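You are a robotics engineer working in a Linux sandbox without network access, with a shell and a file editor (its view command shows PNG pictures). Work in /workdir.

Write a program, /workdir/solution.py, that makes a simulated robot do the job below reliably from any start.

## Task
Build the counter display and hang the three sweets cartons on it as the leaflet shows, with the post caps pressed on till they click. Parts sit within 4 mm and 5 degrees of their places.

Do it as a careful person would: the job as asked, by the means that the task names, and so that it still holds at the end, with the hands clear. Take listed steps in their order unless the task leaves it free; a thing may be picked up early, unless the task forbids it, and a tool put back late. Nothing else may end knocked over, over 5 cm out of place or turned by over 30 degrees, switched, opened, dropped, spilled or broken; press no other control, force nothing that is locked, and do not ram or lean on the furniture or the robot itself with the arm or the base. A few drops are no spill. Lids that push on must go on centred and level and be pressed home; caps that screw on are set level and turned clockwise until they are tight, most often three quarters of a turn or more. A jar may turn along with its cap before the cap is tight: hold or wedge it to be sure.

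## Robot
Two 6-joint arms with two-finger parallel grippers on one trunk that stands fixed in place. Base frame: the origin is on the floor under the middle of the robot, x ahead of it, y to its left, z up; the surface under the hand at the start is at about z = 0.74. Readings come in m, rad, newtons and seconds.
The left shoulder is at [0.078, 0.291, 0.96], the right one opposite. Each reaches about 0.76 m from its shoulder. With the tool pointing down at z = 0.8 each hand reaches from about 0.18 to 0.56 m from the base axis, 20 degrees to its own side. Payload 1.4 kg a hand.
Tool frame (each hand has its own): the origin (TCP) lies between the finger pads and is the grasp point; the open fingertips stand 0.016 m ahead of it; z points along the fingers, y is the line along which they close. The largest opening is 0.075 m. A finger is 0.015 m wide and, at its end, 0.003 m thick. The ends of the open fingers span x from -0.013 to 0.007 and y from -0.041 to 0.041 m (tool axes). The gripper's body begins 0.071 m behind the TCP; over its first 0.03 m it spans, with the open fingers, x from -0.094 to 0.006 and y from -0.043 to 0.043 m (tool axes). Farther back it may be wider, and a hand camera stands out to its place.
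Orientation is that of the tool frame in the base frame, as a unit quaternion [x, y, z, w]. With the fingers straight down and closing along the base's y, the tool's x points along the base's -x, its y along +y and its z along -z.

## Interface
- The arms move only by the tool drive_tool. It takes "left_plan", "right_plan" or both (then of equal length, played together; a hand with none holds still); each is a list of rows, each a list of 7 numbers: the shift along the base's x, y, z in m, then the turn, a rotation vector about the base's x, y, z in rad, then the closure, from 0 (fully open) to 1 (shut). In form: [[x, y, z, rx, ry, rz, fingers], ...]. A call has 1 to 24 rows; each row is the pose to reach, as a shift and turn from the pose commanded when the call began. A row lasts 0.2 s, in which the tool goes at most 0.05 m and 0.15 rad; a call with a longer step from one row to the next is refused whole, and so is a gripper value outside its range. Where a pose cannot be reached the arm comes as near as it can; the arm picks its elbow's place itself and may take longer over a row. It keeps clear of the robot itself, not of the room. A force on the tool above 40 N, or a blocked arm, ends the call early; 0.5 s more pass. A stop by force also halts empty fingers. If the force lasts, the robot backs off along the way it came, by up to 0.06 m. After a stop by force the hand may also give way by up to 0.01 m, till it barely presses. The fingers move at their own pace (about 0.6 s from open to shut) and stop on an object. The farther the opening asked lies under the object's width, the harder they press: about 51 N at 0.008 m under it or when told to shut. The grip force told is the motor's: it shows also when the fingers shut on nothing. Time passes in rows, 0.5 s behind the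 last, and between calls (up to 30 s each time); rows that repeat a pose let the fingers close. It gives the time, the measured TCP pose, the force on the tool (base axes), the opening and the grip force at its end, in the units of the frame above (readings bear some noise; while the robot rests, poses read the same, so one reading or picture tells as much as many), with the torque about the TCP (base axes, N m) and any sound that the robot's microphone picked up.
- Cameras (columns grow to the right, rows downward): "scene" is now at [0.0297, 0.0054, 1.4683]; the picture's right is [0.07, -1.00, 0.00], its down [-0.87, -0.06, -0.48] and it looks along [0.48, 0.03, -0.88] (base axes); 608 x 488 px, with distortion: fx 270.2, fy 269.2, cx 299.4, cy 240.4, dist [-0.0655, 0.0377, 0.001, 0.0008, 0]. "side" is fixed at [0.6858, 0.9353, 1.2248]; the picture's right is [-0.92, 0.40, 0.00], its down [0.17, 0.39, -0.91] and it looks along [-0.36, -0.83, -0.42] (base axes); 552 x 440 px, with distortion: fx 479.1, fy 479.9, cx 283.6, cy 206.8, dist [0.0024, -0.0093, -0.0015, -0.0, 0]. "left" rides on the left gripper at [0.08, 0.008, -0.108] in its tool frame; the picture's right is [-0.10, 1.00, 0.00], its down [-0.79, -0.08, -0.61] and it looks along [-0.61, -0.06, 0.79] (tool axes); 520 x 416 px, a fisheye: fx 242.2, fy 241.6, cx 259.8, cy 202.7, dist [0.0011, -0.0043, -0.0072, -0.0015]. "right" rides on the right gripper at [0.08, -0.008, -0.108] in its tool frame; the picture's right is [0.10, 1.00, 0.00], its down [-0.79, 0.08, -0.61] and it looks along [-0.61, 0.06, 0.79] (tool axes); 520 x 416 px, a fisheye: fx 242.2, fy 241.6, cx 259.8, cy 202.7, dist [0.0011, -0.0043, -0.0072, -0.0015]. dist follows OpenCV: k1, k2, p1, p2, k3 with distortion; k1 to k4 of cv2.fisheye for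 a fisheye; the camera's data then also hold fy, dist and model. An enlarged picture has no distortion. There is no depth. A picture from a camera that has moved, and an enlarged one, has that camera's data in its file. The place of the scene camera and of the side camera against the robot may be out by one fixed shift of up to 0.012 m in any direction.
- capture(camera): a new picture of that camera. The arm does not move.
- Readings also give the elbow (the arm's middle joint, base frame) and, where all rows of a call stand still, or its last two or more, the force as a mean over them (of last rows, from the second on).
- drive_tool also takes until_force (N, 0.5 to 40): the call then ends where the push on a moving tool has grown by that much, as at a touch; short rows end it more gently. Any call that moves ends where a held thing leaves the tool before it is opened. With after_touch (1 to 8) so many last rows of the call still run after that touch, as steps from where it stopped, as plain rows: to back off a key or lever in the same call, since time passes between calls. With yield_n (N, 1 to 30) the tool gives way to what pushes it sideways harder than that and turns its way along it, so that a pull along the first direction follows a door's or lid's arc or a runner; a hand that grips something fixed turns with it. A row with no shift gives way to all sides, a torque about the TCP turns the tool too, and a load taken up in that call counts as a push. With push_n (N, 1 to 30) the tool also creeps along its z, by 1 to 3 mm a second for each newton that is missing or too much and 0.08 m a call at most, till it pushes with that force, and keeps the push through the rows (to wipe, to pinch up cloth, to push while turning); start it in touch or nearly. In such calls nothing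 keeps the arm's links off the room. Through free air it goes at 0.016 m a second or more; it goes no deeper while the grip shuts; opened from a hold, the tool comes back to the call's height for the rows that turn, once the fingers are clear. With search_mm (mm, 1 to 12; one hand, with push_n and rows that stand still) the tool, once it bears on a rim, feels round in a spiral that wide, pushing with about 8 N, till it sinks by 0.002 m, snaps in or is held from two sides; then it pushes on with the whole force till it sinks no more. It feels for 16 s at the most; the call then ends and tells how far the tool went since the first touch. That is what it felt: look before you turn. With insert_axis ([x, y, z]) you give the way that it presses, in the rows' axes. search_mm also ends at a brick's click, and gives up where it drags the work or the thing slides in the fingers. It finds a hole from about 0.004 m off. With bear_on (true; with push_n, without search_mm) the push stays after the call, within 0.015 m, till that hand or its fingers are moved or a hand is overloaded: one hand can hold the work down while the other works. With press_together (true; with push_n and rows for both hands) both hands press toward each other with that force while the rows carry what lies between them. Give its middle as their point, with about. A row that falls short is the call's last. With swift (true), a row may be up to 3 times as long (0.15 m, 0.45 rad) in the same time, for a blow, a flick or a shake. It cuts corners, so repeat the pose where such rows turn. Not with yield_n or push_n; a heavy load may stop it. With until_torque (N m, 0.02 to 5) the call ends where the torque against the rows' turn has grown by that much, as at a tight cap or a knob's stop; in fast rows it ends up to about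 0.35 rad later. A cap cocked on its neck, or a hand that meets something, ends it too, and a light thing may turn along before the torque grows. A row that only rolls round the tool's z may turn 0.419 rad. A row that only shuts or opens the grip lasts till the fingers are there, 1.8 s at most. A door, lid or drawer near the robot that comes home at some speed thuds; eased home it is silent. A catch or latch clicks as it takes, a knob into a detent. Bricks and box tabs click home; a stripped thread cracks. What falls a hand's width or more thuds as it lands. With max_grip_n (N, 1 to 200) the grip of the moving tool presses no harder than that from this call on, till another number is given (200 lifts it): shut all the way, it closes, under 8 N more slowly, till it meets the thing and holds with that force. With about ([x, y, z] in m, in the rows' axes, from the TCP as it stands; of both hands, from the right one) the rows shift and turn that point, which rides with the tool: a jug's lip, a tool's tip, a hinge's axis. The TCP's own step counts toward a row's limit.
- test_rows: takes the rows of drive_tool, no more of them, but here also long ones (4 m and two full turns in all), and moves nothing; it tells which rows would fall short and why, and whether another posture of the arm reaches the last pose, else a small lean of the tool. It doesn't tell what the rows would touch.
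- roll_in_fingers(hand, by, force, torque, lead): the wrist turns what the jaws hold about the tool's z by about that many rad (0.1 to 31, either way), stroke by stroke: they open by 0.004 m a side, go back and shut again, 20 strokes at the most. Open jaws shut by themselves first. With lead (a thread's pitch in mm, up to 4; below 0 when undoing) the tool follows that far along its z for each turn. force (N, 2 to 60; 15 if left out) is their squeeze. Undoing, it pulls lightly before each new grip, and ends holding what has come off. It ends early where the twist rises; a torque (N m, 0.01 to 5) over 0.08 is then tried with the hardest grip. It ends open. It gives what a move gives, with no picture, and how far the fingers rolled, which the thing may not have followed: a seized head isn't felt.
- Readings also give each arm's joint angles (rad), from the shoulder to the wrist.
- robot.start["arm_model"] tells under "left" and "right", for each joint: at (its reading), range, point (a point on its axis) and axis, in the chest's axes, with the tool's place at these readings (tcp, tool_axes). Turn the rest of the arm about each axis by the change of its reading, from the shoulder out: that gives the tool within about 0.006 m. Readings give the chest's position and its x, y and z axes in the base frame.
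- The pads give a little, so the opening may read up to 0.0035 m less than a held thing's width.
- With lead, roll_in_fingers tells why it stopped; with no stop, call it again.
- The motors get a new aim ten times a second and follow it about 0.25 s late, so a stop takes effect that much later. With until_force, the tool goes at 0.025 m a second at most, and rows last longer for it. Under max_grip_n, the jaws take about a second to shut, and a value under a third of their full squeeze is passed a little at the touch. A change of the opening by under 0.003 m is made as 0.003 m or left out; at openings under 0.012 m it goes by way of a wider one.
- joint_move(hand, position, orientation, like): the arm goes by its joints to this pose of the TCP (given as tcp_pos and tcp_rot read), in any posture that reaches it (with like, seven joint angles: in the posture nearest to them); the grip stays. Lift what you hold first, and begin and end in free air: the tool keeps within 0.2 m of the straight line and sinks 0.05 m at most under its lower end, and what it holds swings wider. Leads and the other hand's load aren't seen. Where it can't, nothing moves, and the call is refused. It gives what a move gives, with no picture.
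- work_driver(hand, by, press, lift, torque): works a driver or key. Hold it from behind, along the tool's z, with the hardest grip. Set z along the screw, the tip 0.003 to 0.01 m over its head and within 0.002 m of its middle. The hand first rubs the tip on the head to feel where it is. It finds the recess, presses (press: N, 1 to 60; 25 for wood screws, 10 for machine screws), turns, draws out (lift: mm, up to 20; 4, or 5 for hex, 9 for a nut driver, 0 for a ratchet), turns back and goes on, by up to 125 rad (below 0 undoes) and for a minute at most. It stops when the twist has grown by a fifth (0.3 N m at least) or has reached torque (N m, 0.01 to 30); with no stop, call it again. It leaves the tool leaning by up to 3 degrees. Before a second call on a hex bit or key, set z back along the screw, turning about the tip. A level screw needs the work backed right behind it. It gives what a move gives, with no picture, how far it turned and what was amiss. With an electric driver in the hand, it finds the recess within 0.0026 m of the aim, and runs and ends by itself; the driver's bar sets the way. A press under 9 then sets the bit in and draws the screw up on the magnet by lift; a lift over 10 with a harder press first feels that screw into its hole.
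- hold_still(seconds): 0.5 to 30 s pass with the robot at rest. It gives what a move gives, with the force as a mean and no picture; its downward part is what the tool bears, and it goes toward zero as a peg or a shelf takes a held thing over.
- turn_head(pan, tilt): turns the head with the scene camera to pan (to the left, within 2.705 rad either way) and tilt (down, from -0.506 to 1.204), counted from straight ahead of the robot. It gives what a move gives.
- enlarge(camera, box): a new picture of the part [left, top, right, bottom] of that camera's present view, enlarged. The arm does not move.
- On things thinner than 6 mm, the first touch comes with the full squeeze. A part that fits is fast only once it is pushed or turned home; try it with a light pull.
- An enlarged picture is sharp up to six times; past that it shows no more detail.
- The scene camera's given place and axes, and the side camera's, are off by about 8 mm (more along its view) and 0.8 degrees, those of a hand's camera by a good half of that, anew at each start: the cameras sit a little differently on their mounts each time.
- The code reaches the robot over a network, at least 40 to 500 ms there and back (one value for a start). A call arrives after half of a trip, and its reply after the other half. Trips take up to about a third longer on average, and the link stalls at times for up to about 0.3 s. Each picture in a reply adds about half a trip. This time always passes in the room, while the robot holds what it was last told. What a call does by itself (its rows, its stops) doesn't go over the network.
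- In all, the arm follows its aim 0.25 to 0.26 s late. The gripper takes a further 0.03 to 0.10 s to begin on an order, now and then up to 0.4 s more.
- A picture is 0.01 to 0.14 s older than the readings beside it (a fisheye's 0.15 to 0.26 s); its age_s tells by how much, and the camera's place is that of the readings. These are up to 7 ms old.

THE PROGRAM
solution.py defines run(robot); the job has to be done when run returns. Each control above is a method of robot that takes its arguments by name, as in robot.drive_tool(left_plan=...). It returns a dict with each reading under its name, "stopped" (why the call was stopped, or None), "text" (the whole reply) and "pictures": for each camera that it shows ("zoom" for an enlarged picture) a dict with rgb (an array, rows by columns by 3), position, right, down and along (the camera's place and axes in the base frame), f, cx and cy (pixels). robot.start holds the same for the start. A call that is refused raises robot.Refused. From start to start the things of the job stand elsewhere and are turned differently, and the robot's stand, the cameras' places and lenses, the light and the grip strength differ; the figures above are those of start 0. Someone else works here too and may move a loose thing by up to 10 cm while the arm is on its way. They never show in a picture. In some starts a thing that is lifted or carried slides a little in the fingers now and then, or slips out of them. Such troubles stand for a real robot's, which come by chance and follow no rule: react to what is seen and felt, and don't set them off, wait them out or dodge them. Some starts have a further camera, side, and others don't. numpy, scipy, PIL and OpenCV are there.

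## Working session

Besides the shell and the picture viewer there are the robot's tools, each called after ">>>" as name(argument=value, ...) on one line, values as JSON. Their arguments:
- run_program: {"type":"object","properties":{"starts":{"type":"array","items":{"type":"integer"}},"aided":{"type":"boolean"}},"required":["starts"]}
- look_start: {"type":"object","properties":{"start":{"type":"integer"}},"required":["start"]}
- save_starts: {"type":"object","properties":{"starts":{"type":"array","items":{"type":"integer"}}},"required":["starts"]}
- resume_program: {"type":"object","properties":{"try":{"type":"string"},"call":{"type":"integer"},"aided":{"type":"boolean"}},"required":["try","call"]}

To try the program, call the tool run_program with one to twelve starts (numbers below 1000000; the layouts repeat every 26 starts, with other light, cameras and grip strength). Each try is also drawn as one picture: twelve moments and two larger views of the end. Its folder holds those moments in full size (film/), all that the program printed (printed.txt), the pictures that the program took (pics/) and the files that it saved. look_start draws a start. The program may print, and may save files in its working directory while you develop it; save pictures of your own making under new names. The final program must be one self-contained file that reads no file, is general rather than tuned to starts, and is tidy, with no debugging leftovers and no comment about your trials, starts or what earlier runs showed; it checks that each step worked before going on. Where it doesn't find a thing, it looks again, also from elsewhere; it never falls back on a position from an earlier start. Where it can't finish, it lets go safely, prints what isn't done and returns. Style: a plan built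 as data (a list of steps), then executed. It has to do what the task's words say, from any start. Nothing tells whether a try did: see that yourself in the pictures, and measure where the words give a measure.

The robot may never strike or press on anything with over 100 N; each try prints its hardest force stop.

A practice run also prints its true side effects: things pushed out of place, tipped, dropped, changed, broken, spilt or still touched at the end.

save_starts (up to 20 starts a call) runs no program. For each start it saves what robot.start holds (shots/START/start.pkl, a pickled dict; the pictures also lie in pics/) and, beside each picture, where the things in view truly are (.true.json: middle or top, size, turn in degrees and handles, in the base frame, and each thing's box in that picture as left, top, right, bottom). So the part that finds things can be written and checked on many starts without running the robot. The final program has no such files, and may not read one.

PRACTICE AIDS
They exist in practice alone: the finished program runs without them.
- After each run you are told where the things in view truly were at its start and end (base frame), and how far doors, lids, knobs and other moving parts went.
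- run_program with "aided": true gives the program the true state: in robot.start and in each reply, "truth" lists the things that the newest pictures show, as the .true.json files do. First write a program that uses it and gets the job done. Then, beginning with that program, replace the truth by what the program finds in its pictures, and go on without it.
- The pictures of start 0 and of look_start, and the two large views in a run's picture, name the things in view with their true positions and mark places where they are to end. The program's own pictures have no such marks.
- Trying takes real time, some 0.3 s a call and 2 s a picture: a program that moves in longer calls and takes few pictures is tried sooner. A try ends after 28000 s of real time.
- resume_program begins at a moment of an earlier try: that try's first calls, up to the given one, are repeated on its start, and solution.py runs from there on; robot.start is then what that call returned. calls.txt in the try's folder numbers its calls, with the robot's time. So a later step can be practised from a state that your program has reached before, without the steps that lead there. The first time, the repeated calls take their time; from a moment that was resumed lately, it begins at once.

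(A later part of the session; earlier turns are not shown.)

```bash
cd /workdir; grep -h MEM runs/025_*/printed.txt | tail -12 | cut -c1-120; cat src/g_job.py
```

```text
from f_robot import *  # DEV


# ---------------------------------------------------------------- keeping track of the parts

# Left-hand tool poses in the base frame (mm, then lean, heading and roll in degrees); the right hand's are mirrored.
LOOKOUTS = [(300, 250, 1000, 0, 0, 0), (350, 200, 970, 20, -50, 20), (330, 120, 980, 10, 40, -50), (380, 280, 960, 5, -20, -70)]
FOUND = 0.15


def ball(middle, radius):
    return middle + radius * np.vstack([np.zeros(3), np.eye(3), -np.eye(3)])


def nearest_same(part, T, like):
    """Pose T, turned so that the part looks the same and comes nearest to the pose like."""
    return max((T @ same for same in SAME[part.kind]), key=lambda S: np.trace(S[:3, :3].T @ like[:3, :3]))


def doubt(part, frame, spread):
    """Covariance of a part's pose about its middle, from the spread of its shifts and turns in a frame of its own."""
    middle = inv(frame) @ pose(part.shape.centre)
    J = untwist(inv(middle) @ twist(1e-5 * np.eye(6)) @ middle).T / 1e-5 * spread
    return J @ J.T


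def in_fingers(hand):
    return doubt(hand.part, hand.grasp.tool, sigmas(0.8, 0.6) if hand.shown else sigmas((4, 1, 4), (1.2, 5, 1.2)))


def in_place(part):
    """How a part may sit in its fixture or in the display."""
    shift, angle = {"foot": (0.7, 0.15), "post": (0.7, 0.7), "hook": (1.5, 1.5), "cap": (1.5, 2), "carton": (4, 4)}.get(part.kind, (1.5, 1))
    return doubt(part, np.eye(4), sigmas(shift, angle))


class Eyes:
    """Finds the parts and measures where they are."""

    def __init__(self, rig):
        self.rig, self.world, self.hands = rig, rig.world, rig.hands
        self.earlier = {}       # for each loose part, the views of it since it last moved

    def lookout(self, hand, k):
        x, y, z, lean, heading, roll = LOOKOUTS[k]
        side = hand.arm.side
        T = inv(self.world.kit) @ at(x, side * y, z, rot(Z, side * heading * DEG) @ rot(Y, -lean * DEG) @ rot(Z, side * roll * DEG) @ DOWN)
        if hand.arm.gap(hand.arm.solve(T)[None], OPEN, self.world.planes(hand.index))[0] < 0.02:
            return []
        try:
            hand.travel_to(T)
            return self.rig.look(hand)[1]
        except Trouble:
            hand.withdraw()
            return []

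    def survey(self):
        """Finds the head's place and the loose things, and learns each arm's errors."""
        tiles = self.rig.tiles()
        self.rig.fit_head(tiles, sigmas(3, 0.5))
        views = self.rig.head_views(tiles)
        self.locate_lost(views)
        for hand in self.hands:
            views += [view for k in range(len(LOOKOUTS)) for view in self.lookout(hand, k)]
            hand.park()
        for part in self.world.loose():
            self.recognise(part, views)
        self.locate_lost(views)

    def lost(self):
        return [p for p in self.world.parts if p.pose is None]

    def locate_lost(self, views):
        """Looks for each lost part in the seats of its kind, and lying anywhere."""
        for part in self.lost():
            bodies = self.world.standing()
            seats = self.world.free_seats(part)
            options = [(*confirm(part, self.world.as_built(seat).pose, views, bodies), seat) for seat in seats]
            options = [option for option in options if option[0] > FOUND]
            if not any(score > 2 * FOUND for score, _, _ in options):
                options.append((*search(part, views, bodies), None))
            score, T, seat = max(options, key=lambda option: option[0])
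            if score > FOUND:
                part.lay(T, seat)
                self.earlier[part] = best_views(views, part.middle, lambda view: 1)
                self.tell_way_round(part, views)
            TRACE.found(self, part)  # DEV

    def recognise(self, part, views):
        """Finds a loose part anew near where it was; if it is not there, it counts as lost."""
        bodies, earlier = self.world.standing([part]), self.earlier.pop(part, [])
        score, T = identify(part, part.middle, views, bodies)
        if score > FOUND and earlier and norm(apply(T, part.shape.centre) - part.middle) < 7 * MM:
            both, S = identify(part, part.middle, views + earlier, bodies)
            T, earlier = (S, earlier) if both > 0.75 * score else (T, [])
        else:
            earlier = []
        if score > FOUND:
            kept = T[:3, 2] @ part.pose[:3, 2]
            T = T @ TURNED_OVER if part.belief * kept < -0.3 else T
            part.lay(nearest_same(part, T, part.pose))
            part.belief *= kept**2
            self.earlier[part] = best_views(views + earlier, part.middle, lambda view: 1)
            self.tell_way_round(part, views)
        else:
            part.missed += (part.middle,)
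            part.lose()
        TRACE.found(self, part, score, views)  # DEV

    def tell_way_round(self, part, views):
        """Turns a loose or held cap's pose over if its mouth shows on the other side. Tells whether it did."""
        if part.kind != "cap" or part.seat and part.seat.mates:
            return False
        mouth, crown = (hollowness(T, views, self.world.standing([part])) for T in (part.pose, part.pose @ TURNED_OVER))
        belief = part.belief + mouth - crown
        part.belief = min(abs(belief), 1.3)
        TRACE.say("way round", "%.2f %.2f %.2f" % (mouth, crown, belief), "FLIP" * int(belief < 0))  # DEV
        if belief < 0:
            part.pose = part.pose @ TURNED_OVER
        return belief < 0

    def gone(self, part, view):
        """Whether a view shows bare ground where a loose part should be."""
        if not colour_tells(part, part.middle):
            return False
        projection, vote = view.patch(part, part.middle, self.world.standing([part]))
        return vote[outlines(part.shape, projection @ part.pose[None], vote.shape)[0] > 0].mean() < -0.4

    def glance(self):
        """Looks whether the loose things are still where they were, and finds those that are not."""
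        view, = self.rig.head_views([self.rig.capture("scene")])
        moved = [part for part in self.world.loose() if self.gone(part, view)]
        for part in moved:
            TRACE.say("gone", part.name)  # DEV
            part.lose()
        if moved:
            self.find_lost()

    def find_lost(self):
        """Searches from the head, then from the free hands."""
        for hand in self.hands:
            hand.park()
        views = self.rig.head_views(self.rig.tiles())
        for part in self.world.loose():
            if any(self.gone(part, view) for view in views):
                self.recognise(part, views)
        self.locate_lost(views)
        for hand in self.hands if not any(hand.part for hand in self.hands) else ():
            for k in range(len(LOOKOUTS)):
                if self.lost():
                    views += self.lookout(hand, k)
                    self.locate_lost(views)
            hand.park()

    def measure(self, hand, part, point):
        """Looks closely at a part that the hand is about to take at point, or has just left."""
        if part.seat.name == "table":
            self.recognise(part, self.rig.look(hand, spots=[ball(part.middle, min(part.shape.radius * 1.4, 0.1))], unsure=[part])[1])
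        elif all(self.rig.look(hand, {part: wide * in_place(part)}, [ball(point, 0.04)])[0][part] < SURE for wide in (1, 16)):
            part.lose()
        if part.pose is None:
            raise Trouble(f"the {part.name} is not where it was")

    def check_hold(self, hand, seat=None):
        """Measures how the part sits in the fingers, and where the parts stand that make the seat."""
        part, mates = hand.part, self.world.mates(seat) if seat else []
        mine = apply(part.pose, part.shape.points)
        spots = [mine[::7]] if part.kind == "post" or not mates else []
        for mate in mates:
            theirs = apply(mate.pose, mate.shape.points)
            apart = norm(mine[:, None] - theirs, axis=2)
            close = apart < apart.min() + 0.022
            spots.append(np.vstack([mine[close.any(1)], theirs[close.any(0)]]))
        for wide, enough in ((1, SURE if hand.shown else 0.42), (1 if hand.shown else 10, 0.36), (1, SURE), (1, SURE)):
            doubts = {part: wide * in_fingers(hand), **{mate: in_place(mate) for mate in mates}}
            before = [mate.pose for mate in mates]
            quality, views = self.rig.look(hand, doubts, spots)
            for mate, T in zip(mates, before):
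                mate.pose = mate.pose if self.world.sits_well(mate) else T
            poor = quality[part] < enough
            slid = (part.kind in TELLING_SIDE or poor and wide > 1) and self.seek_in_hand(hand, views, far=poor or not hand.shown)
            if not (poor or slid):
                if part.kind == "post":
                    slide = slot_shift(part.pose, views, self.world.standing([part]))
                    slide[2, 3] and TRACE.say("slots", slide[2, 3])  # DEV
                    part.pose, hand.grasp = part.pose @ slide, replace(hand.grasp, tool=inv(slide) @ hand.grasp.tool)
                return views
            hand.shown = False
        if poor:
            raise Trouble(f"the {part.name} is not to be made out in the {hand.name} hand")
        return views

    def seek_in_hand(self, hand, views, far):
        """Tries whether the part fits clearly better slid or swung in the fingers, or turned flat to the pads."""
        part, grasp, tool = hand.part, hand.grasp.tool, hand.tool
        closing = grasp[:3, 1]
        flat = Rotation.align_vectors([np.sign(closing) * (np.abs(closing) == np.abs(closing).max())], [closing])[0].as_matrix()
        holds = [grasp, pose(grasp[:3, 3], flat @ grasp[:3, :3])][:1 + (hand.grasp.skew > 4 * DEG)]
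        moves = [at(x, 0, z + 8) @ turn(Y, a) @ at(z=-8) for a in (0, -15, 15, -30, 30, -50, 50, -75, 75)[:9 if far else 3]
                 for x, z in ((0, 0), (10, 0), (-10, 0), (0, 10))[:4 if far and abs(a) < 20 else 1]]
        bodies = self.world.standing([part])
        present = fit_part(part, part.pose, views, bodies, sigmas(0.4, 0.4))[1]
        fits = [fit_part(part, tool @ move @ inv(hold), views, bodies, sigmas(4, 5)) for hold in holds for move in moves]
        T, match = max(fits, key=lambda fit: fit[1])
        better = match > max(0.4, present + 0.07) and not same_pose(part, T, part.pose, 1.5 * MM, 3 * DEG)
        TRACE.say("seek in hand" if better else "holds", "%.2f %.2f" % (present, match), (step_between(part.pose, T) / sigmas(1, 1)).round())  # DEV
        if better:
            part.pose, hand.grasp = T, replace(hand.grasp, tool=inv(T) @ tool)
        return better

    def present(self, hand):
        """Shows a held hook or cap to the head, as the hand's own camera sees it from one side only. Tells whether it moved."""
        part = hand.part
        if hand.shown or part.kind not in TELLING_SIDE:
            return False
        self.hands[1 - hand.index].park()
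        hand.travel(self.world.showing(part, hand.grasp, hand.joints, self.rig.head[:3, 3]))
        TRACE.say("present", part.name)  # DEV
        if self.tell_way_round(part, self.check_hold(hand)):
            hand.grasp = replace(hand.grasp, tool=TURNED_OVER @ hand.grasp.tool)
            self.check_hold(hand)
        hand.shown = True
        return True

    def astride(self, hand, seat):
        """Whether the held hook's lip is behind the board. If it cannot be seen, it is taken to be."""
        hand.shown = False
        with contextlib.suppress(Trouble):
            self.check_hold(hand, seat)
        x, _, z = apply(inv(self.world.as_built(seat).pose) @ hand.part.pose, np.array([5.2, 0, -17]) * MM)
        TRACE.say("astride", (1000 * np.array([x, z])).round(1))  # DEV
        return x > 0 and z < -4 * MM


# ---------------------------------------------------------------- handling the parts

# Shifts (mm) with which one try after another aims at a seat.
NUDGES = [(0, 0), (0, 0), (0, 1), (0, -1), (1, 0), (-1, 0), (1.4, 1.4), (-1.4, -1.4)]
HEADROOM = {"post": 40, "plain": 20, "notched": 20, "sign": 20}


class Handler:
    """Picks parts up, passes them from hand to hand and puts them into seats."""

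    def __init__(self, rig, eyes):
        self.rig, self.eyes, self.world, self.hands = rig, eyes, rig.world, rig.hands

    def holder(self, part):
        return next((hand for hand in self.hands if hand.part is part), None)

    @contextlib.contextmanager
    def trying(self, place, grasp):
        """Notes a grasp at a place if it ends in trouble, so that the next try differs."""
        try:
            yield
        except Trouble:
            self.world.failures.append((grasp.hand, place @ grasp.tool))
            raise

    def close_in(self, hand, part, grasp, back):
        """From the stand-off to the grasp; shuts the fingers."""
        T = part.pose @ grasp.tool
        hand.aim = hand.read
        self.eyes.earlier.pop(part, None)
        stopped = hand.slide(T @ pose(0.8 * back), T, until_force=12)
        if not stopped and hand.off(T) < 8 * MM:
            hand.settle(T, 1.3 * MM)
        if hand.off(T) < 5 * MM and hand.take(part, grasp):
            return
        hand.slide(T @ pose(back))
        raise Trouble(f"the {hand.name} hand did not get hold of the {part.name}")

    def pick(self, hand, part, grasp):
        """Takes a part out of its seat, unless a close look shows that it lies otherwise than the grasp needs."""
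        self.hands[1 - hand.index].park()
        back = self.world.reach(part, replace(part.seat, pose=part.pose), grasp[None])[1][0]
        expected = part.pose
        hand.travel_to(part.pose @ grasp.tool @ pose(back), opening(grasp.width))
        self.eyes.measure(hand, part, apply(part.pose, grasp.tool[:3, 3]))
        seat = replace(part.seat, pose=part.pose)
        if same_pose(part, expected, part.pose, 2 * MM, 2.5 * DEG) or (
                same_pose(part, expected, part.pose, 8 * MM, 12 * DEG) and np.isfinite(self.world.reach(part, seat, grasp[None])[0][0])):
            self.close_in(hand, part, grasp, back)
            *way, last = [T @ grasp.tool for T in seat.poses()[1:]]
            hand.slide(*way, self.with_headroom(hand, last))
            self.eyes.present(hand) or self.eyes.check_hold(hand)

    def with_headroom(self, hand, T):
        """Tool pose T, raised as far as the arm can go toward the height by which the part may slide down in the fingers."""
        poses = pose(np.linspace(0, HEADROOM.get(hand.part.kind, 0), 5)[:, None] * MM * Z) @ T
        q = hand.arm.solve(poses)
        clear = hand.arm.gap(q, hand.grasp.width, self.world.planes(hand.index, [hand.part]), hand.load)
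        easy = (hand.arm.slack(q) > 2 * LEAST_SLACK) & (clear > min(clear[0] - MM, 0.01))
        return poses[np.append(easy[1:], False).argmin()]

    def hand_over(self, giver, leg):
        part, taker = giver.part, self.hands[1 - giver.index]
        taker.park()
        giver.travel_to(leg.seat.pose @ giver.grasp.tool)
        self.eyes.check_hold(giver)
< truncated lines 301-370 >
...5) * MM

    def stop_short(self, hand, T):
        """Tool pose T, raised if the hand, as it now holds the panel, would come down on a post."""
        poses = pose(np.arange(0, 13, 2)[:, None] * MM * Z) @ T
        clear = hand.arm.gap(hand.arm.solve(poses), opening(hand.grasp.width), self.world.planes(hand.index, [hand.part]))
        return poses[np.minimum(clear, MM).argmax()]

    @staticmethod
    def find_notch(hand, T):
        """Lowers a hook whose lip is behind the board. While it lands on a tooth, it is lifted and tried to the side."""
        hand.slide(T, step=0.005)
        for aside in (0, 1.3, -1.3, 2.4, -2.4):
            TRACE.say("entered", round(hand.above(T) / MM, 1), (1000 * step_between(T, hand.tool)).round(1))  # DEV
            if hand.above(T) < 4 * MM:
                break
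            hand.slide(at(0, aside, 11) @ T)
            hand.settle(at(0, aside, 11) @ T, 0.8 * MM, inv(hand.grasp.tool)[None, :3, 3])
            hand.slide(at(y=aside) @ T, step=0.005)

    def press_home(self, part):
        """Presses a cap down on its middle with the shut fingertips, harder and harder, till it clicks."""
        presses = fingertip_presses((0, 0, part.shape.corners[:, 2].max() / MM))
        cost, backs = self.world.reach(part, replace(part.seat, pose=part.pose, way=up(5)), presses)
        best = (cost + presses.cost).argmin()
        if not np.isfinite(cost[best]):
            raise Trouble(f"there is no way to press the {part.name}")
        hand, press, clicks = self.hands[presses.hand[best]], presses[best], self.rig.clicks
        TRACE.say("press", hand.name, press.tool[:3, 2].round(2), press.tool[:3, 0].round(2), cost[best].round(2))  # DEV
        with self.trying(part.pose, press):
            self.hands[1 - hand.index].park()
            hand.travel_to(part.pose @ press.tool @ pose(backs[best]), 0)
            self.eyes.measure(hand, part, part.middle)
            T = self.world.as_built(part.seat).pose @ press.tool
            hand.slide(at(z=10) @ T)
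            hand.settle(at(z=10) @ T, MM)
            hand.slide(T, step=0.005)
            for force in (7, 13, 17, 21, 25, 30):
                hand.press(T, force)
                TRACE.say("cap", force, (1000 * step_between(T, hand.tool)).round(1), hand.reading("force"))  # DEV
                part.clicked = self.rig.clicks > clicks
                if part.clicked or norm((hand.tool - T)[:2, 3]) > 7 * MM:
                    break
            hand.press(T, 0)
            hand.slide(at(z=10) @ T, T @ pose(backs[best]))
            self.eyes.measure(hand, part, part.middle)
            if not part.clicked:
                raise Trouble(f"the {part.name} did not click")

    def put(self, hand, leg):
        """Brings the held part into a seat, lets go, backs off and looks at it."""
        part, seat, clicks = hand.part, leg.seat, self.rig.clicks
        back = self.world.reach(part, seat, leg.grasp[None])[1][0]
        self.hands[1 - hand.index].park()
        hand.travel_to(self.with_headroom(hand, self.world.as_built(seat).poses()[-1] @ hand.grasp.tool))
        for nudge in NUDGES:
            way = self.line_up(hand, seat, nudge)
            if self.enter(hand, seat, way):
                break
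            hand.slide(*way[-2::-1])
            hand.shown = False
        else:
            raise Trouble(f"the {part.name} does not go into place")
        hand.let_go()
        seat, part.clicked = SEATS.get(seat.name, seat), self.rig.clicks > clicks
        part.lay(nearest_same(part, self.world.as_built(seat).pose, seat.pose), seat)
        point = hand.tool[:3, 3]
        hand.slide(hand.tool @ pose(back), step=0.008)
        self.eyes.measure(hand, part, point)

    def route(self, part, goal, without=()):
        hand = self.holder(part)
        return self.world.route(part, hand.grasp[None] if hand else self.world.pickups(part, without), goal, without)

    def bring(self, part, goal, leg=None):
        """Takes a part to the goal seat, by way of other seats or the other hand where one grasp will not do."""
        for _ in range(12):
            if hand := self.holder(part):
                self.eyes.present(hand)
            if not leg or hand and not (hand.index == leg.grasp.hand
                                        and same_pose(part, inv(hand.grasp.tool), inv(leg.grasp.tool), 2 * MM, 3 * DEG)):
                planned, leg = leg, self.route(part, goal)
                if planned and planned.final and leg and not leg.final:
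                    self.world.failures.append((planned.grasp.hand, planned.seat.pose @ planned.grasp.tool))
            TRACE.leg(self, part, leg)  # DEV
            if leg is None:
                raise Trouble(f"no way to bring the {part.name} there")
            if not hand:
                with self.trying(part.pose, leg.grasp):
                    self.pick(self.hands[leg.grasp.hand], part, leg.grasp)
                leg = leg if self.holder(part) else None
            elif leg.taker is not None:
                with self.trying(leg.seat.pose, leg.taker):
                    self.hand_over(hand, leg)
            else:
                with self.trying(leg.seat.pose, leg.grasp):
                    self.put(hand, leg)
                if leg.final:
                    return
                leg = None
        raise Trouble(f"the {part.name} does not get any nearer")

    def get_rid(self, hand):
        """Puts down whatever the hand holds, wherever it can."""
        if not hand.part:
            return
        bolder = replace(hand.grasp, leeway=4 * hand.grasp.leeway)
        leg = self.world.riddance(hand.part, hand.grasp) or self.world.riddance(hand.part, bolder)
        if leg is None:
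            raise Trouble(f"there is nowhere to put the {hand.part.name} down")
        with self.trying(leg.seat.pose, leg.grasp):
            self.put(hand, leg)


# ---------------------------------------------------------------- the job

@dataclass(frozen=True)
class Step:
    words: str
    kind: str
    goal: str
    colour: str = None
    action: str = "place"

    def takes(self, part):
        return part.kind == self.kind and self.colour in (None, part.colour)


PLAN = [
    Step("the left post into the foot", "post", "socket 0"),
    Step("the right post into the foot", "post", "socket 1"),
    Step("the plain pegboard into the grooves", "plain", "grooves plain"),
    Step("the notched pegboard into the grooves", "notched", "grooves notched"),
    Step("the left hook into its notch", "hook", "notch 0"),
    Step("the middle hook into its notch", "hook", "notch 1"),
    Step("the right hook into its notch", "hook", "notch 2"),
    Step("the sign into the grooves", "sign", "grooves sign"),
    Step("the left cap onto its post", "cap", "top 0"),
    Step("the left cap pressed till it clicks", "cap", "top 0", action="press"),
    Step("the right cap onto its post", "cap", "top 1"),
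    Step("the right cap pressed till it clicks", "cap", "top 1", action="press"),
    Step("the red carton onto the left hook", "carton", "peg 0", "red"),
    Step("the yellow carton onto the middle hook", "carton", "peg 1", "yellow"),
    Step("the pink carton onto the right hook", "carton", "peg 2", "pink"),
]
MOST_SETBACKS = 8


class Job:
    def __init__(self, robot, plan):
        self.plan, self.finished, self.checks = plan, set(), collections.Counter()
        self.rig = Rig(robot)
        self.world, self.hands = self.rig.world, self.rig.hands
        self.eyes = Eyes(self.rig)
        self.handler = Handler(self.rig, self.eyes)
        self.world.parts += [Part(f"{step.colour} carton", "carton", None, None, step.colour) for step in plan if step.colour]
        self.world.parts += [Part("cap", "cap", None, None, "black") for step in plan if step.action == "press"]

    def is_done(self, step):
        part = self.world.in_seat(step.goal)
        return part and (part.clicked if step.action == "press" else step in self.finished)

    def undone(self):
        return [step for step in self.plan if not self.is_done(step)]

    def goal_of(self, part):
        steps = [step for step in self.plan if step.takes(part)]
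        return SEATS[min(steps, key=lambda step: norm(SEATS[step.goal].pose[:3, 3] - part.middle)).goal]

    def put_aside(self, part, helps=lambda: True):
        """Moves a loose part to a better place, one at which helps() holds."""
        T, seat = part.pose, part.seat
        for leg in self.world.asides(part, self.goal_of(part)):
            part.lay(leg.seat.pose)
            good = helps()
            part.lay(T, seat)
            if good:
                self.handler.bring(part, leg.seat, leg)
                return True
        return False

    def clear_behind(self):
        """Moves the loose things that the display would shut in, each when it is easiest to get at."""
        for part in self.world.loose():
            if part.kind in SET_DOWN and part.middle[0] > -0.06 and (later := self.world.built().hardship(part)) > 2.8:
                now, soon = self.world.hardship(part), self.world.built(["post"]).hardship(part)
                TRACE.say("behind", part.name, "%.1f %.1f %.1f" % (now, soon, later))  # DEV
                if now < later - 0.7 and (now < soon + 0.3 or all(self.world.in_seat(f"socket {i}") for i in (0, 1))):
                    self.put_aside(part)

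    def clear_way(self, part, goal):
        """Moves a loose thing that stands in the way of a part."""
        others = [p for p in self.world.loose() if p is not part and p.kind in SET_DOWN]
        others.sort(key=lambda p: min(norm(p.middle - part.middle), norm(p.middle - goal.pose[:3, 3])))
        for count in (1, 2, 3):
            for group in itertools.combinations(others[:5 - count // 2], count):
                if self.handler.route(part, goal, group):
                    for blocker in group:
                        TRACE.say("blocker", blocker.name)  # DEV
                        if self.put_aside(blocker, lambda: self.handler.route(part, goal, [p for p in group if p is not blocker])):
                            return
        raise Trouble(f"there is no way to get at the {part.name}")

    def candidates(self, step):
        """The parts that could be used for a step, the handiest first."""
        used = [self.world.in_seat(other.goal) for other in self.finished if other is not step]
        spare = [p for p in self.world.parts if step.takes(p) and p not in used]
        if all(p.pose is None for p in spare):
            self.eyes.find_lost()
        spare = [p for p in spare if p.pose is not None]
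        if not spare:
            raise Trouble(f"no {step.kind} is to be found")
        return sorted(spare, key=lambda p: (p is not self.world.in_seat(step.goal), self.handler.holder(p) is None, -p.middle[1]))

    def place(self, step):
        """Works on bringing a part to its seat. The step is finished only once the part has been seen to sit well."""
        goal, part = SEATS[step.goal], self.world.in_seat(step.goal)
        self.finished.discard(step)
        if part and step.takes(part):
            self.checks[step] += 1
            TRACE.say("sits", part.name, (step_between(self.world.as_built(part.seat).pose @ pose(part.shape.centre), nearest_same(part, part.pose, part.seat.pose) @ pose(part.shape.centre)) / sigmas(1, 1)).round(1))  # DEV
            if self.world.sits_well(part) or self.checks[step] > 3:
                return self.finished.add(step)
        for hand in self.hands:
            if hand.part and not step.takes(hand.part):
                self.handler.get_rid(hand)
        self.eyes.glance()
        if step.kind in ("post", "plain") and not any(hand.part for hand in self.hands):
            self.clear_behind()
        parts = self.candidates(step)
        if self.world.in_seat(step.goal) is not part:
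            return
        for part in parts:
            if leg := self.handler.route(part, goal):
                return self.handler.bring(part, goal, leg)
            if hand := self.handler.holder(part):
                return self.handler.get_rid(hand)
        self.clear_way(parts[0], goal)

    def press(self, step):
        """Presses a cap home. After two tries without a click it is first set on anew."""
        part = self.world.in_seat(step.goal)
        self.checks[step] += 1
        if self.checks[step] % 3 == 0:
            self.handler.bring(part, SEATS[step.goal])
        else:
            self.handler.press_home(part)

    def inspect(self):
        """Looks the finished display over from the head. The parts that rest on all the others tell for them."""
        for hand in self.hands:
            hand.park()
        views = self.rig.head_views([self.rig.enlarge("scene", self.rig.head_picture, apply(inv(self.rig.head), ball(at(z=140)[:3, 3], 0.15)))])
        for part in [p for p in self.world.parts if p.kind in ("sign", "cap", "carton")]:
            score = confirm(part, part.pose, views, self.world.standing([part]))[0]
            TRACE.found(self, part)  # DEV
            if score < FOUND:
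                part.lose()
                raise Trouble(f"the {part.name} is no longer in its place")

    def recover(self):
        """Gets the free hands clear, and finds what has been lost."""
        for hand in self.hands:
            hand.withdraw()
        if self.eyes.lost():
            self.eyes.find_lost()

    def execute(self):
        """Does the first step that is still to do, again and again, and gives up after too many setbacks on one."""
        setbacks = collections.Counter()
        chores = [self.eyes.survey]
        while max(setbacks.values(), default=0) < MOST_SETBACKS:
            step = next(iter(self.undone()), None)
            try:
                if chores:
                    chores.pop()()
                elif step:
                    setbacks[step] or TRACE.save(self, str(self.plan.index(step)))  # DEV
                    setbacks[step] += 0.5
                    getattr(self, step.action)(step)
                else:
                    return self.inspect()
            except Exception as trouble:
                print(f"Setback: {trouble}.")
                TRACE.say("TROUBLE", trouble, "" if isinstance(trouble, Trouble) else "BUG " + __import__("traceback").format_exc())  # DEV
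                setbacks[step] += 0.5
                self.world.seed += 1
                chores.append(self.recover)

    def leave(self):
        """Puts down what is held and takes the hands away."""
        for hand in self.hands:
            for action in [self.handler.get_rid] * 3 + [Hand.unload] + [Hand.withdraw] * 2:
                with contextlib.suppress(Trouble):
                    action(hand)


def run(robot):
    try:
        job = Job(robot, PLAN)
    except Trouble as trouble:
        return print(f"Nothing is done: {trouble}.")
    job.execute()
    job.leave()
    for step in job.undone():
        print(f"Not done: {step.words}.")
```

```bash
cd /workdir; for d in runs/025_*; do echo $d $(grep -h MEM $d/trace.txt | tail -1 | cut -c1-120); done; sed -n 300,372p src/g_job.py
```

```text
runs/025_start260 [31 75/92] MEM 316
runs/025_start261 [266 792/1054] MEM 381
runs/025_start262 [32 80/113] MEM 301
runs/025_start265 [164 218/277] MEM 307
runs/025_start267 [31 73/110] MEM 373
runs/025_start269 [77 145/184] MEM 362
runs/025_start273 [229 452/558] MEM 343
runs/025_start275 [158 276/305] MEM 324
        self.eyes.check_hold(giver)
        back = self.world.meeting(part, leg.seat.pose, leg.taker, leg.grasp)[1]
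        away = self.world.meeting(part, leg.seat.pose, leg.grasp, leg.taker)[1]
        taker.travel_to(part.pose @ leg.taker.tool @ pose(back), opening(leg.taker.width))
        spots = [ball(apply(part.pose, leg.taker.tool[:3, 3]), 0.05)]
        if self.rig.look(taker, {part: doubt(part, pose(part.shape.centre), sigmas(3, 2.5))}, spots)[0][part] < SURE:
            raise Trouble(f"the {taker.name} hand does not see the {part.name}")
        self.close_in(taker, part, leg.taker, back)
        giver.let_go()
        giver.slide(giver.tool @ pose(away))
        giver.park()
        self.eyes.present(taker) or self.eyes.check_hold(taker)

    def line_up(self, hand, seat, nudge):
        """Brings the held part to the start of its way into a seat. Gives the tool's poses along that way."""
        for _ in range(4):
            if self.eyes.present(hand):
                hand.travel_to(self.world.as_built(seat).poses()[-1] @ hand.grasp.tool)
            if seat.name != "table":
                self.eyes.check_hold(hand, seat)
            way = [at(*nudge) @ T @ hand.grasp.tool for T in self.world.as_built(seat).poses()[::-1]]
            if hand.arm.slack(hand.arm.solve(np.array(way))).min() < -0.015:
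                raise Trouble(f"the {hand.part.name} has turned too far in the fingers")
            corners = apply(inv(hand.grasp.tool), hand.part.shape.corners)
            heights = corners @ way[0][2, :3]
            near = hand.off(way[0], corners) < 7 * MM
            hand.settle(way[0], (1.2 if seat.mouth else 3) * MM, corners[heights < heights.min() + 0.02])
            if near and (hand.shown or hand.part.kind not in TELLING_SIDE):
                break
        return way

    @staticmethod
    def rub(hand, T, radius, lift):
        """Moves the part round in a circle, lift mm higher than tool pose T has it, and ends at T."""
        middle = pose(apply(T @ inv(hand.grasp.tool), hand.part.shape.centre))
        hand.slide(*[middle @ at(radius * np.cos(a), radius * np.sin(a), lift) @ turn(Z, 0.4 * radius * np.cos(3 * a)) @ inv(middle) @ T
                     for a in np.arange(9) * np.pi / 4], T)

    def pass_rim(self, hand, seat, way):
        """Lowers the part a little past the seat's rim. While it catches there, it is rubbed round in wider circles."""
        depth = min(12, seat.mouth + 1)
        T = at(z=seat.mouth - depth - seat.way[0][2]) @ way[-2]
        hand.slide(*way[1:-1], T, step=0.008)
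        for radius in (2.5, 4.5, None):
            sunk = depth - hand.above(T) / MM
            TRACE.say("probe", round(sunk, 1))  # DEV
            if sunk > min(6, seat.mouth / 2.5):
                return True
            if radius:
                self.rub(hand, T, radius, max(depth - 6, 0))
        return False

    def enter(self, hand, seat, way):
        """Takes the part along the way into the seat. Tells whether it went in."""
        if seat.mouth:
            if not self.pass_rim(hand, seat, way):
                return False
        elif len(way) > 2:
            if hand.slide(*way[1:-1], until_force=6) or hand.off(way[-2]) > 6 * MM:
                return False
            hand.settle(way[-2], 1.3 * MM)
        if seat.way == HOOK_WAY:
            self.find_notch(hand, way[-1])
            return self.eyes.astride(hand, seat)
        end = self.stop_short(hand, way[-1]) if seat.name.startswith("grooves") else way[-1]
        stopped = hand.slide(end, until_force=10)
        for force in (2, 5):
            if not stopped and hand.above(end) > 2.5 * MM:
                hand.press(end, force)
        TRACE.say("entered", round(hand.above(end) / MM, 1), "short", round((end - way[-1])[2, 3] / MM))  # DEV
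        return hand.above(end) < (15 if seat.name == "table" else 25 if hand.part.kind == "post" else 5) * MM

    def stop_short(self, hand, T):
```

```bash
cd /workdir; cat src/f_robot.py
```

```text
from e_finding import *  # DEV
from tracing import TRACE  # DEV


# ---------------------------------------------------------------- moving and looking

class Trouble(Exception):
    """A step did not go as planned; the job looks again and goes on from what it finds."""


def read_joints(reply, name):
    return np.array(reply[name + "_joint angles"])[[0, 1, 3, 4, 5, 6]]


class Hand:
    """One arm with its gripper and camera. Poses are true ones, in the kit frame."""

    def __init__(self, rig, index):
        self.rig, self.index, self.name = rig, index, HANDS[index]
        self.arm = rig.world.arms[index]
        start = rig.robot.start
        told = self.arm.shoulder @ links(self.arm.side, read_joints(start, self.name))[-1]
        self.calibration = Calibration(self.arm, inv(told) @ Picture(start["pictures"][self.name]).told)
        self.local = np.eye(4)      # what the last picture showed beyond the calibration
        self.aim = self.read        # the readings that the arm would come to if nothing held it back
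        self.closure = 0.0
        self.part = self.grasp = None
        self.shown = False          # whether the head has measured how the part sits in the fingers

    def reading(self, what):
        return self.rig.reply[f"{self.name}_{what}"]

    @property
    def read(self):
        return read_joints(self.rig.reply, self.name)

    @property
    def joints(self):
        return self.calibration.true_joints(self.read)

    @property
    def tool(self):
        return self.local @ self.calibration.tool(self.read)

    @property
    def load(self):
        return self.part and (self.part.shape, inv(self.grasp.tool))

    def bodies(self):
        return self.arm.bodies(self.joints, self.reading("width"))

    def drive(self, postures, **options):
        """Goes through true postures, a row each; tells why it stopped, if it did."""
        reads = [self.aim]
        for goal in map(self.calibration.read_joints, postures):
            step = step_between(*links(self.arm.side, np.array([reads[-1], goal]))[-1])
            reads += list(np.linspace(reads[-1], goal, int(max(norm(step[:3]) / 0.047, norm(step[3:]) / 0.142)) + 2)[1:])
        told = links(self.arm.side, np.array(reads))[-1]
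        for first in range(0, len(reads) - 1, 24):
            rows = step_between(told[first], told[first + 1:first + 25])
            reply = self.rig.call("drive_tool", **{self.name + "_plan": np.c_[rows, np.full(len(rows), self.closure)].tolist()}, **options)
            stopped = reply["stopped"]
            self.aim = self.read if stopped or "out of reach" in reply["text"] else reads[first + len(rows)]
            if stopped:
                break
        TRACE.drove(self, postures, options)  # DEV
        if self.part:
            self.part.pose = self.tool @ inv(self.grasp.tool)
        for hand in self.rig.hands:
            hand.feel()
        return stopped

    def feel(self):
        if self.part and self.reading("width") < self.grasp.width * 0.4:
            part, self.part, self.grasp = self.part, None, None
            part.lose()
            raise Trouble(f"the {part.name} slipped out of the {self.name} hand")

    def slide(self, *stops, step=0.012, **options):
        """Goes straight to each of the tool poses in turn."""
        stops = (self.local @ self.calibration.tool(self.aim), *stops)
        poses = np.concatenate([[*straight(a, b, step, 0.08), b] for a, b in zip(stops, stops[1:])])
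        return self.drive(self.arm.solve(inv(self.local) @ poses), **options)

    def off(self, T, points=np.zeros((1, 3))):
        """How far points that ride with the tool are, at the most, from where tool pose T would put them."""
        return norm(apply(self.tool, points) - apply(T, points), axis=1).max()

    def above(self, T):
        """How far the held part's corners are, at the most, above where tool pose T would put them."""
        return apply((self.tool - T) @ inv(self.grasp.tool), self.part.shape.corners)[:, 2].max()

    def settle(self, T, tolerance, points=np.zeros((1, 3))):
        """Takes up what the soft joints leave over, in free air."""
        for _ in range(3):
            if self.off(T, points) < tolerance:
                break
            self.aim = self.read
            self.slide(T)

    def press(self, T, force):
        """Stays at tool pose T and bears down with a force, by leading each soft joint as far as it will give."""
        q = self.arm.solve(inv(self.local) @ T)
        heights = self.arm.frames(q + 1e-5 * np.eye(7, 6, -1))[-1][:, 2, 3]
        lead = -force * (heights[1:] - heights[0]) / 1e-5 / STIFFNESS
        return self.drive(np.linspace(self.calibration.true_joints(self.aim), q + lead, 4)[1:])

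    def travel(self, q, width=None):
        """Goes to a posture round everything that is in the way; the fingers take the opening meanwhile."""
        other = self.rig.hands[1 - self.index]
        self.local, self.aim = np.eye(4), self.read
        planes = planes_of(self.rig.world.bodies([self.part]) + other.bodies())
        widest = max(self.reading("width"), width or 0)
        path = Wayfinder(self.arm, self.rig.world.rng, (self.joints, q), lambda q: self.arm.gap(q, widest, planes, self.load)).find()
        if path is None or self.arm.slack(q) < 0 or self.arm.gap(q[None], width or widest, planes, self.load)[0] < -2 * MM:
            raise Trouble(f"no free way for the {self.name} arm")
        if width is not None:
            self.closure = 1 - width / OPEN
        postures = []
        for a, b in zip(path, path[1:]):
            fine = self.arm.frames(np.linspace(a, b, 41))[-1]
            steps = step_between(fine[:-1], fine[1:])
            rate = max(norm(steps[:, :3], axis=1).max() / 0.045, norm(steps[:, 3:], axis=1).max() / 0.138, np.abs(b - a).max() / 10)
            n = int(40 * rate) + 1
            postures += [a + (b - a) * t / n for t in (0.4, *(np.arange(n - 1) + 1.3), n - 0.15, n)]
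        stopped = self.drive(postures)
        miss = norm(step_between(self.tool, self.arm.frames(q)[-1])[:3])
        if stopped or miss > 0.02:
            raise Trouble(f"the {self.name} arm did not get through: {stopped}")

    def travel_to(self, T, width=None):
        self.travel(self.arm.solve(T), width)

    @property
    def idle(self):
        return not self.part and np.abs(self.joints - PARKED).max() > 0.15

    def park(self):
        if self.idle:
            self.travel(PARKED)

    def withdraw(self):
        """Parks an empty hand. If it has just lost a part or finds no free way, it first feels its way back and up."""
        if self.idle and self.closure == 1:
            self.feel_away()
            self.fingers(0.7)
        try:
            self.park()
        except Trouble:
            self.feel_away()
            self.park()

    def feel_away(self):
        self.aim = self.read
        self.slide(at(z=15) @ self.tool @ at(z=-35), until_force=8)

    def fingers(self, closure, **options):
        self.closure = closure
        self.rig.call("drive_tool", **{self.name + "_plan": [[0] * 6 + [closure]]}, **options)

    def take(self, part, grasp):
        self.fingers(1, max_grip_n=float(grasp.force))
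        width, least = self.reading("width"), grasp.width * (1 - grasp.skew) - 4 * MM
        if not max(least, 1.5 * MM) < width < grasp.width + 3 * MM:
            self.fingers(1 - opening(grasp.width) / OPEN)
            return False
        self.part, self.grasp = part, replace(grasp, cost=np.zeros(()), leeway=np.array(2.5 * MM), width=np.minimum(grasp.width, width + 2 * MM))
        part.seat, part.clicked, self.shown = None, False, False
        return True

    def let_go(self):
        width, self.part, self.grasp = self.grasp.width, None, None
        self.fingers(1 - opening(width) / OPEN)

    def unload(self):
        """The last resort for a part that has no place to go: it is lowered till it touches something, and let go."""
        if part := self.part:
            self.slide(at(z=-1000 * self.tool[2, 3]) @ self.tool, until_force=5)
            self.let_go()
            part.lose()
            self.feel_away()


class Rig:
    """The robot with both hands and the head camera, and what is known of the things before it."""

    def __init__(self, robot):
        self.robot, self.reply, self.clicks = robot, robot.start, 0
        self.fold_arms()
        self.call("turn_head", pan=0, tilt=0.95)
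        self.head_picture = self.capture("scene")
        kit = find_foot(self.head_picture)
        self.world = World(kit)
        self.world.parts = [Part(name, kind, SEATS[seat].pose, SEATS[seat], colour) for name, kind, colour, seat in PACKED]
        self.head = inv(kit) @ self.head_picture.told
        self.fit_head([self.head_picture], np.r_[sigmas(8, 0.8)[:5], 2 * DEG])
        kit = self.head_picture.told @ inv(self.head)
        self.world.place(pose([*kit[:2, 3], MAT_Z * MM], rot(Z, np.arctan2(kit[1, 0], kit[0, 0]))))
        self.hands = [Hand(self, i) for i in (0, 1)]
        self.mat = {name: mat_colour(self.head_picture, self.head, self.world.standing()) for name in ("scene", *HANDS)}

    def call(self, control, **arguments):
        try:
            reply = getattr(self.robot, control)(**arguments)
        except self.robot.Refused as refusal:
            raise Trouble(f"{control} was refused: {refusal}")
        if "left_width" in reply:
            self.reply = reply
        self.clicks += any(sound in str(reply.get("heard")) for sound in ("snap", "click"))
        TRACE.call(self, control, arguments, reply)  # DEV
        return reply

    def fold_arms(self):
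        """Swings both arms out to the sides, high over the table and out of the head's view."""
        plans = {}
        for name, side in zip(HANDS, (1, -1)):
            T = links(side, np.linspace(read_joints(self.reply, name), PARKED, 23))[-1]
            plans[name + "_plan"] = np.c_[step_between(T[0], T[1:]), np.zeros(22)].tolist()
        self.call("drive_tool", **plans)

    def capture(self, camera):
        return Picture(self.call("capture", camera=camera)["pictures"][camera])

    def enlarge(self, camera, whole, points):
        """An enlarged picture round points, which are given in the camera's frame."""
        uv = whole.project(points).clip(0, whole.size)
        width = np.clip((np.ptp(uv, axis=0) * [1, 1.25]).max() * 1.15 + 10, whole.size[0] / 6, whole.size[0])
        half = np.array([0.5, 0.4]) * width
        middle = ((uv.min(0) + uv.max(0)) / 2).clip(half, whole.size - half)
        box = np.r_[middle - half, middle + half].astype(int).tolist()
        return Picture(self.call("enlarge", camera=camera, box=box)["pictures"]["zoom"])

    def arms(self):
        return [body for hand in self.hands for body in hand.bodies()]

    def fit_head(self, pics, doubt):
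        shapes, poses = zip(*self.world.bodies(self.world.loose()))
        fit = fit_cameras(pics, shapes, lambda x: ([twist(x) @ self.head] * len(pics), np.array(poses)), np.diag(doubt**2))
        if fit.quality() < SURE:
            raise Trouble("the kit is not to be seen on the table")
        self.head = twist(fit.x) @ self.head

    def tiles(self):
        """The whole work top in enlarged pictures from the head."""
        return [self.enlarge("scene", self.head_picture, apply(inv(self.head), np.array(rect(span(120, x), span(150, y), 20)) * MM))
                for x in (-120, 150) for y in (-430, -145, 145, 430)]

    def head_views(self, pics):
        return [View(pic, self.head, self.arms(), self.mat["scene"]) for pic in pics]

    def look(self, hand, doubts=(), spots=(), unsure=()):
        """Fits the hand's camera, and each part in doubts (part: covariance about its middle), to new pictures.

        spots are groups of points to enlarge, with the hand's camera and with the head's. Parts in unsure are left out.
        Gives how well each doubted part matches (nan if it is out of sight), and the views.
        """
        calibration, doubts, world = hand.calibration, dict(doubts), self.world
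        whole = self.capture(hand.name)
        read = joints_for(hand.arm.side, inv(hand.arm.shoulder) @ whole.told @ inv(calibration.told_mount))
        camera, J, scatter = calibration.expect(read)
        if hand.part:
            hand.part.pose = camera @ inv(calibration.mount) @ inv(hand.grasp.tool)
        parts = list(doubts) + [p for p in world.parts if p not in doubts and p not in unsure and p.pose is not None]
        own = hand.bodies()
        bodies = [(p.shape.bare() if p in world.loose() and p not in doubts else p.shape, p.pose) for p in parts]
        bodies += world.furniture() + self.hands[1 - hand.index].bodies() + own
        shapes, poses = [b[0] for b in bodies], np.array([b[1] for b in bodies])
        riding = [k for k, p in enumerate(parts) if p is hand.part] + list(range(len(bodies) - len(own), len(bodies)))
        centres = pose(np.array([p.shape.centre for p in doubts]).reshape(-1, 3))

        def enlarged(name, picture, eye):
            found = []
            for points in spots:
                seen = apply(inv(eye), points)
                shown = picture.shows(seen)
                if (shown & ~hidden(points, eye[:3, 3], planes_of(self.arms()))).mean() > 0.15:
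                    found.append(self.enlarge(name, picture, seen[shown]))
            return found

        near, far = [whole] + enlarged(hand.name, whole, camera), enlarged("scene", self.head_picture, self.head)

        def place(x):
            moves = twist(x.reshape(-1, 6))
            T = poses.copy()
            T[:len(doubts)] = T[:len(doubts)] @ centres @ moves[2:] @ inv(centres)
            T[riding] = camera @ moves[0] @ inv(camera) @ T[riding]
            return [camera @ moves[0]] * len(near) + [self.head @ moves[1]] * len(far), T

        prior = block_diag(2 * (J @ calibration.cov @ J.T + scatter), np.diag(sigmas(0.3, 0.02) ** 2), *doubts.values())
        fit = (fit_edges if doubts or spots else fit_cameras)(near + far, shapes, place, prior)
        if not (doubts or spots) and fit.quality() < 0.37:
            raise Trouble(f"the {hand.name} hand's camera does not make out the kit")
        cameras, found = place(fit.x)
        calibration.update(J, scatter, prior[:6, :6], fit.x[:6], np.linalg.inv(fit.information)[:6, :6])
        tool = cameras[0] @ inv(calibration.mount)
        hand.local = tool @ inv(calibration.tool(read))
        quality = {part: fit.quality(k) if (fit.owner == k).sum() >= 10 else np.nan for k, part in enumerate(doubts)}
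        for k, part in enumerate(doubts):
            if fit.quality(k) > SURE:
                part.pose = found[k]
                if part is hand.part:
                    hand.grasp = replace(hand.grasp, tool=inv(part.pose) @ tool)
        colour = mat_colour(whole, cameras[0], world.standing() + self.arms())
        self.mat[hand.name] = self.mat[hand.name] if colour is None else colour
        TRACE.look(self, hand, near + far, cameras, shapes, poses, found, fit, doubts, quality)  # DEV
        return quality, [View(pic, cameras[0], self.arms(), self.mat[hand.name]) for pic in near] + self.head_views(far)


SURE = 0.3      # the share of a part's edges that must show for it to count as seen
PACKED = [("foot", "foot", "black", "mat"),
          *[("post", "post", "blue", f"holder {i}") for i in (0, 1)],
          ("plain pegboard", "plain", "blue", "rack plain"),
          ("notched pegboard", "notched", "white", "rack notched"),
          *[("hook", "hook", "metal", f"rail {i}") for i in (0, 1, 2)],
          ("sign", "sign", "red", "rack sign")]
```

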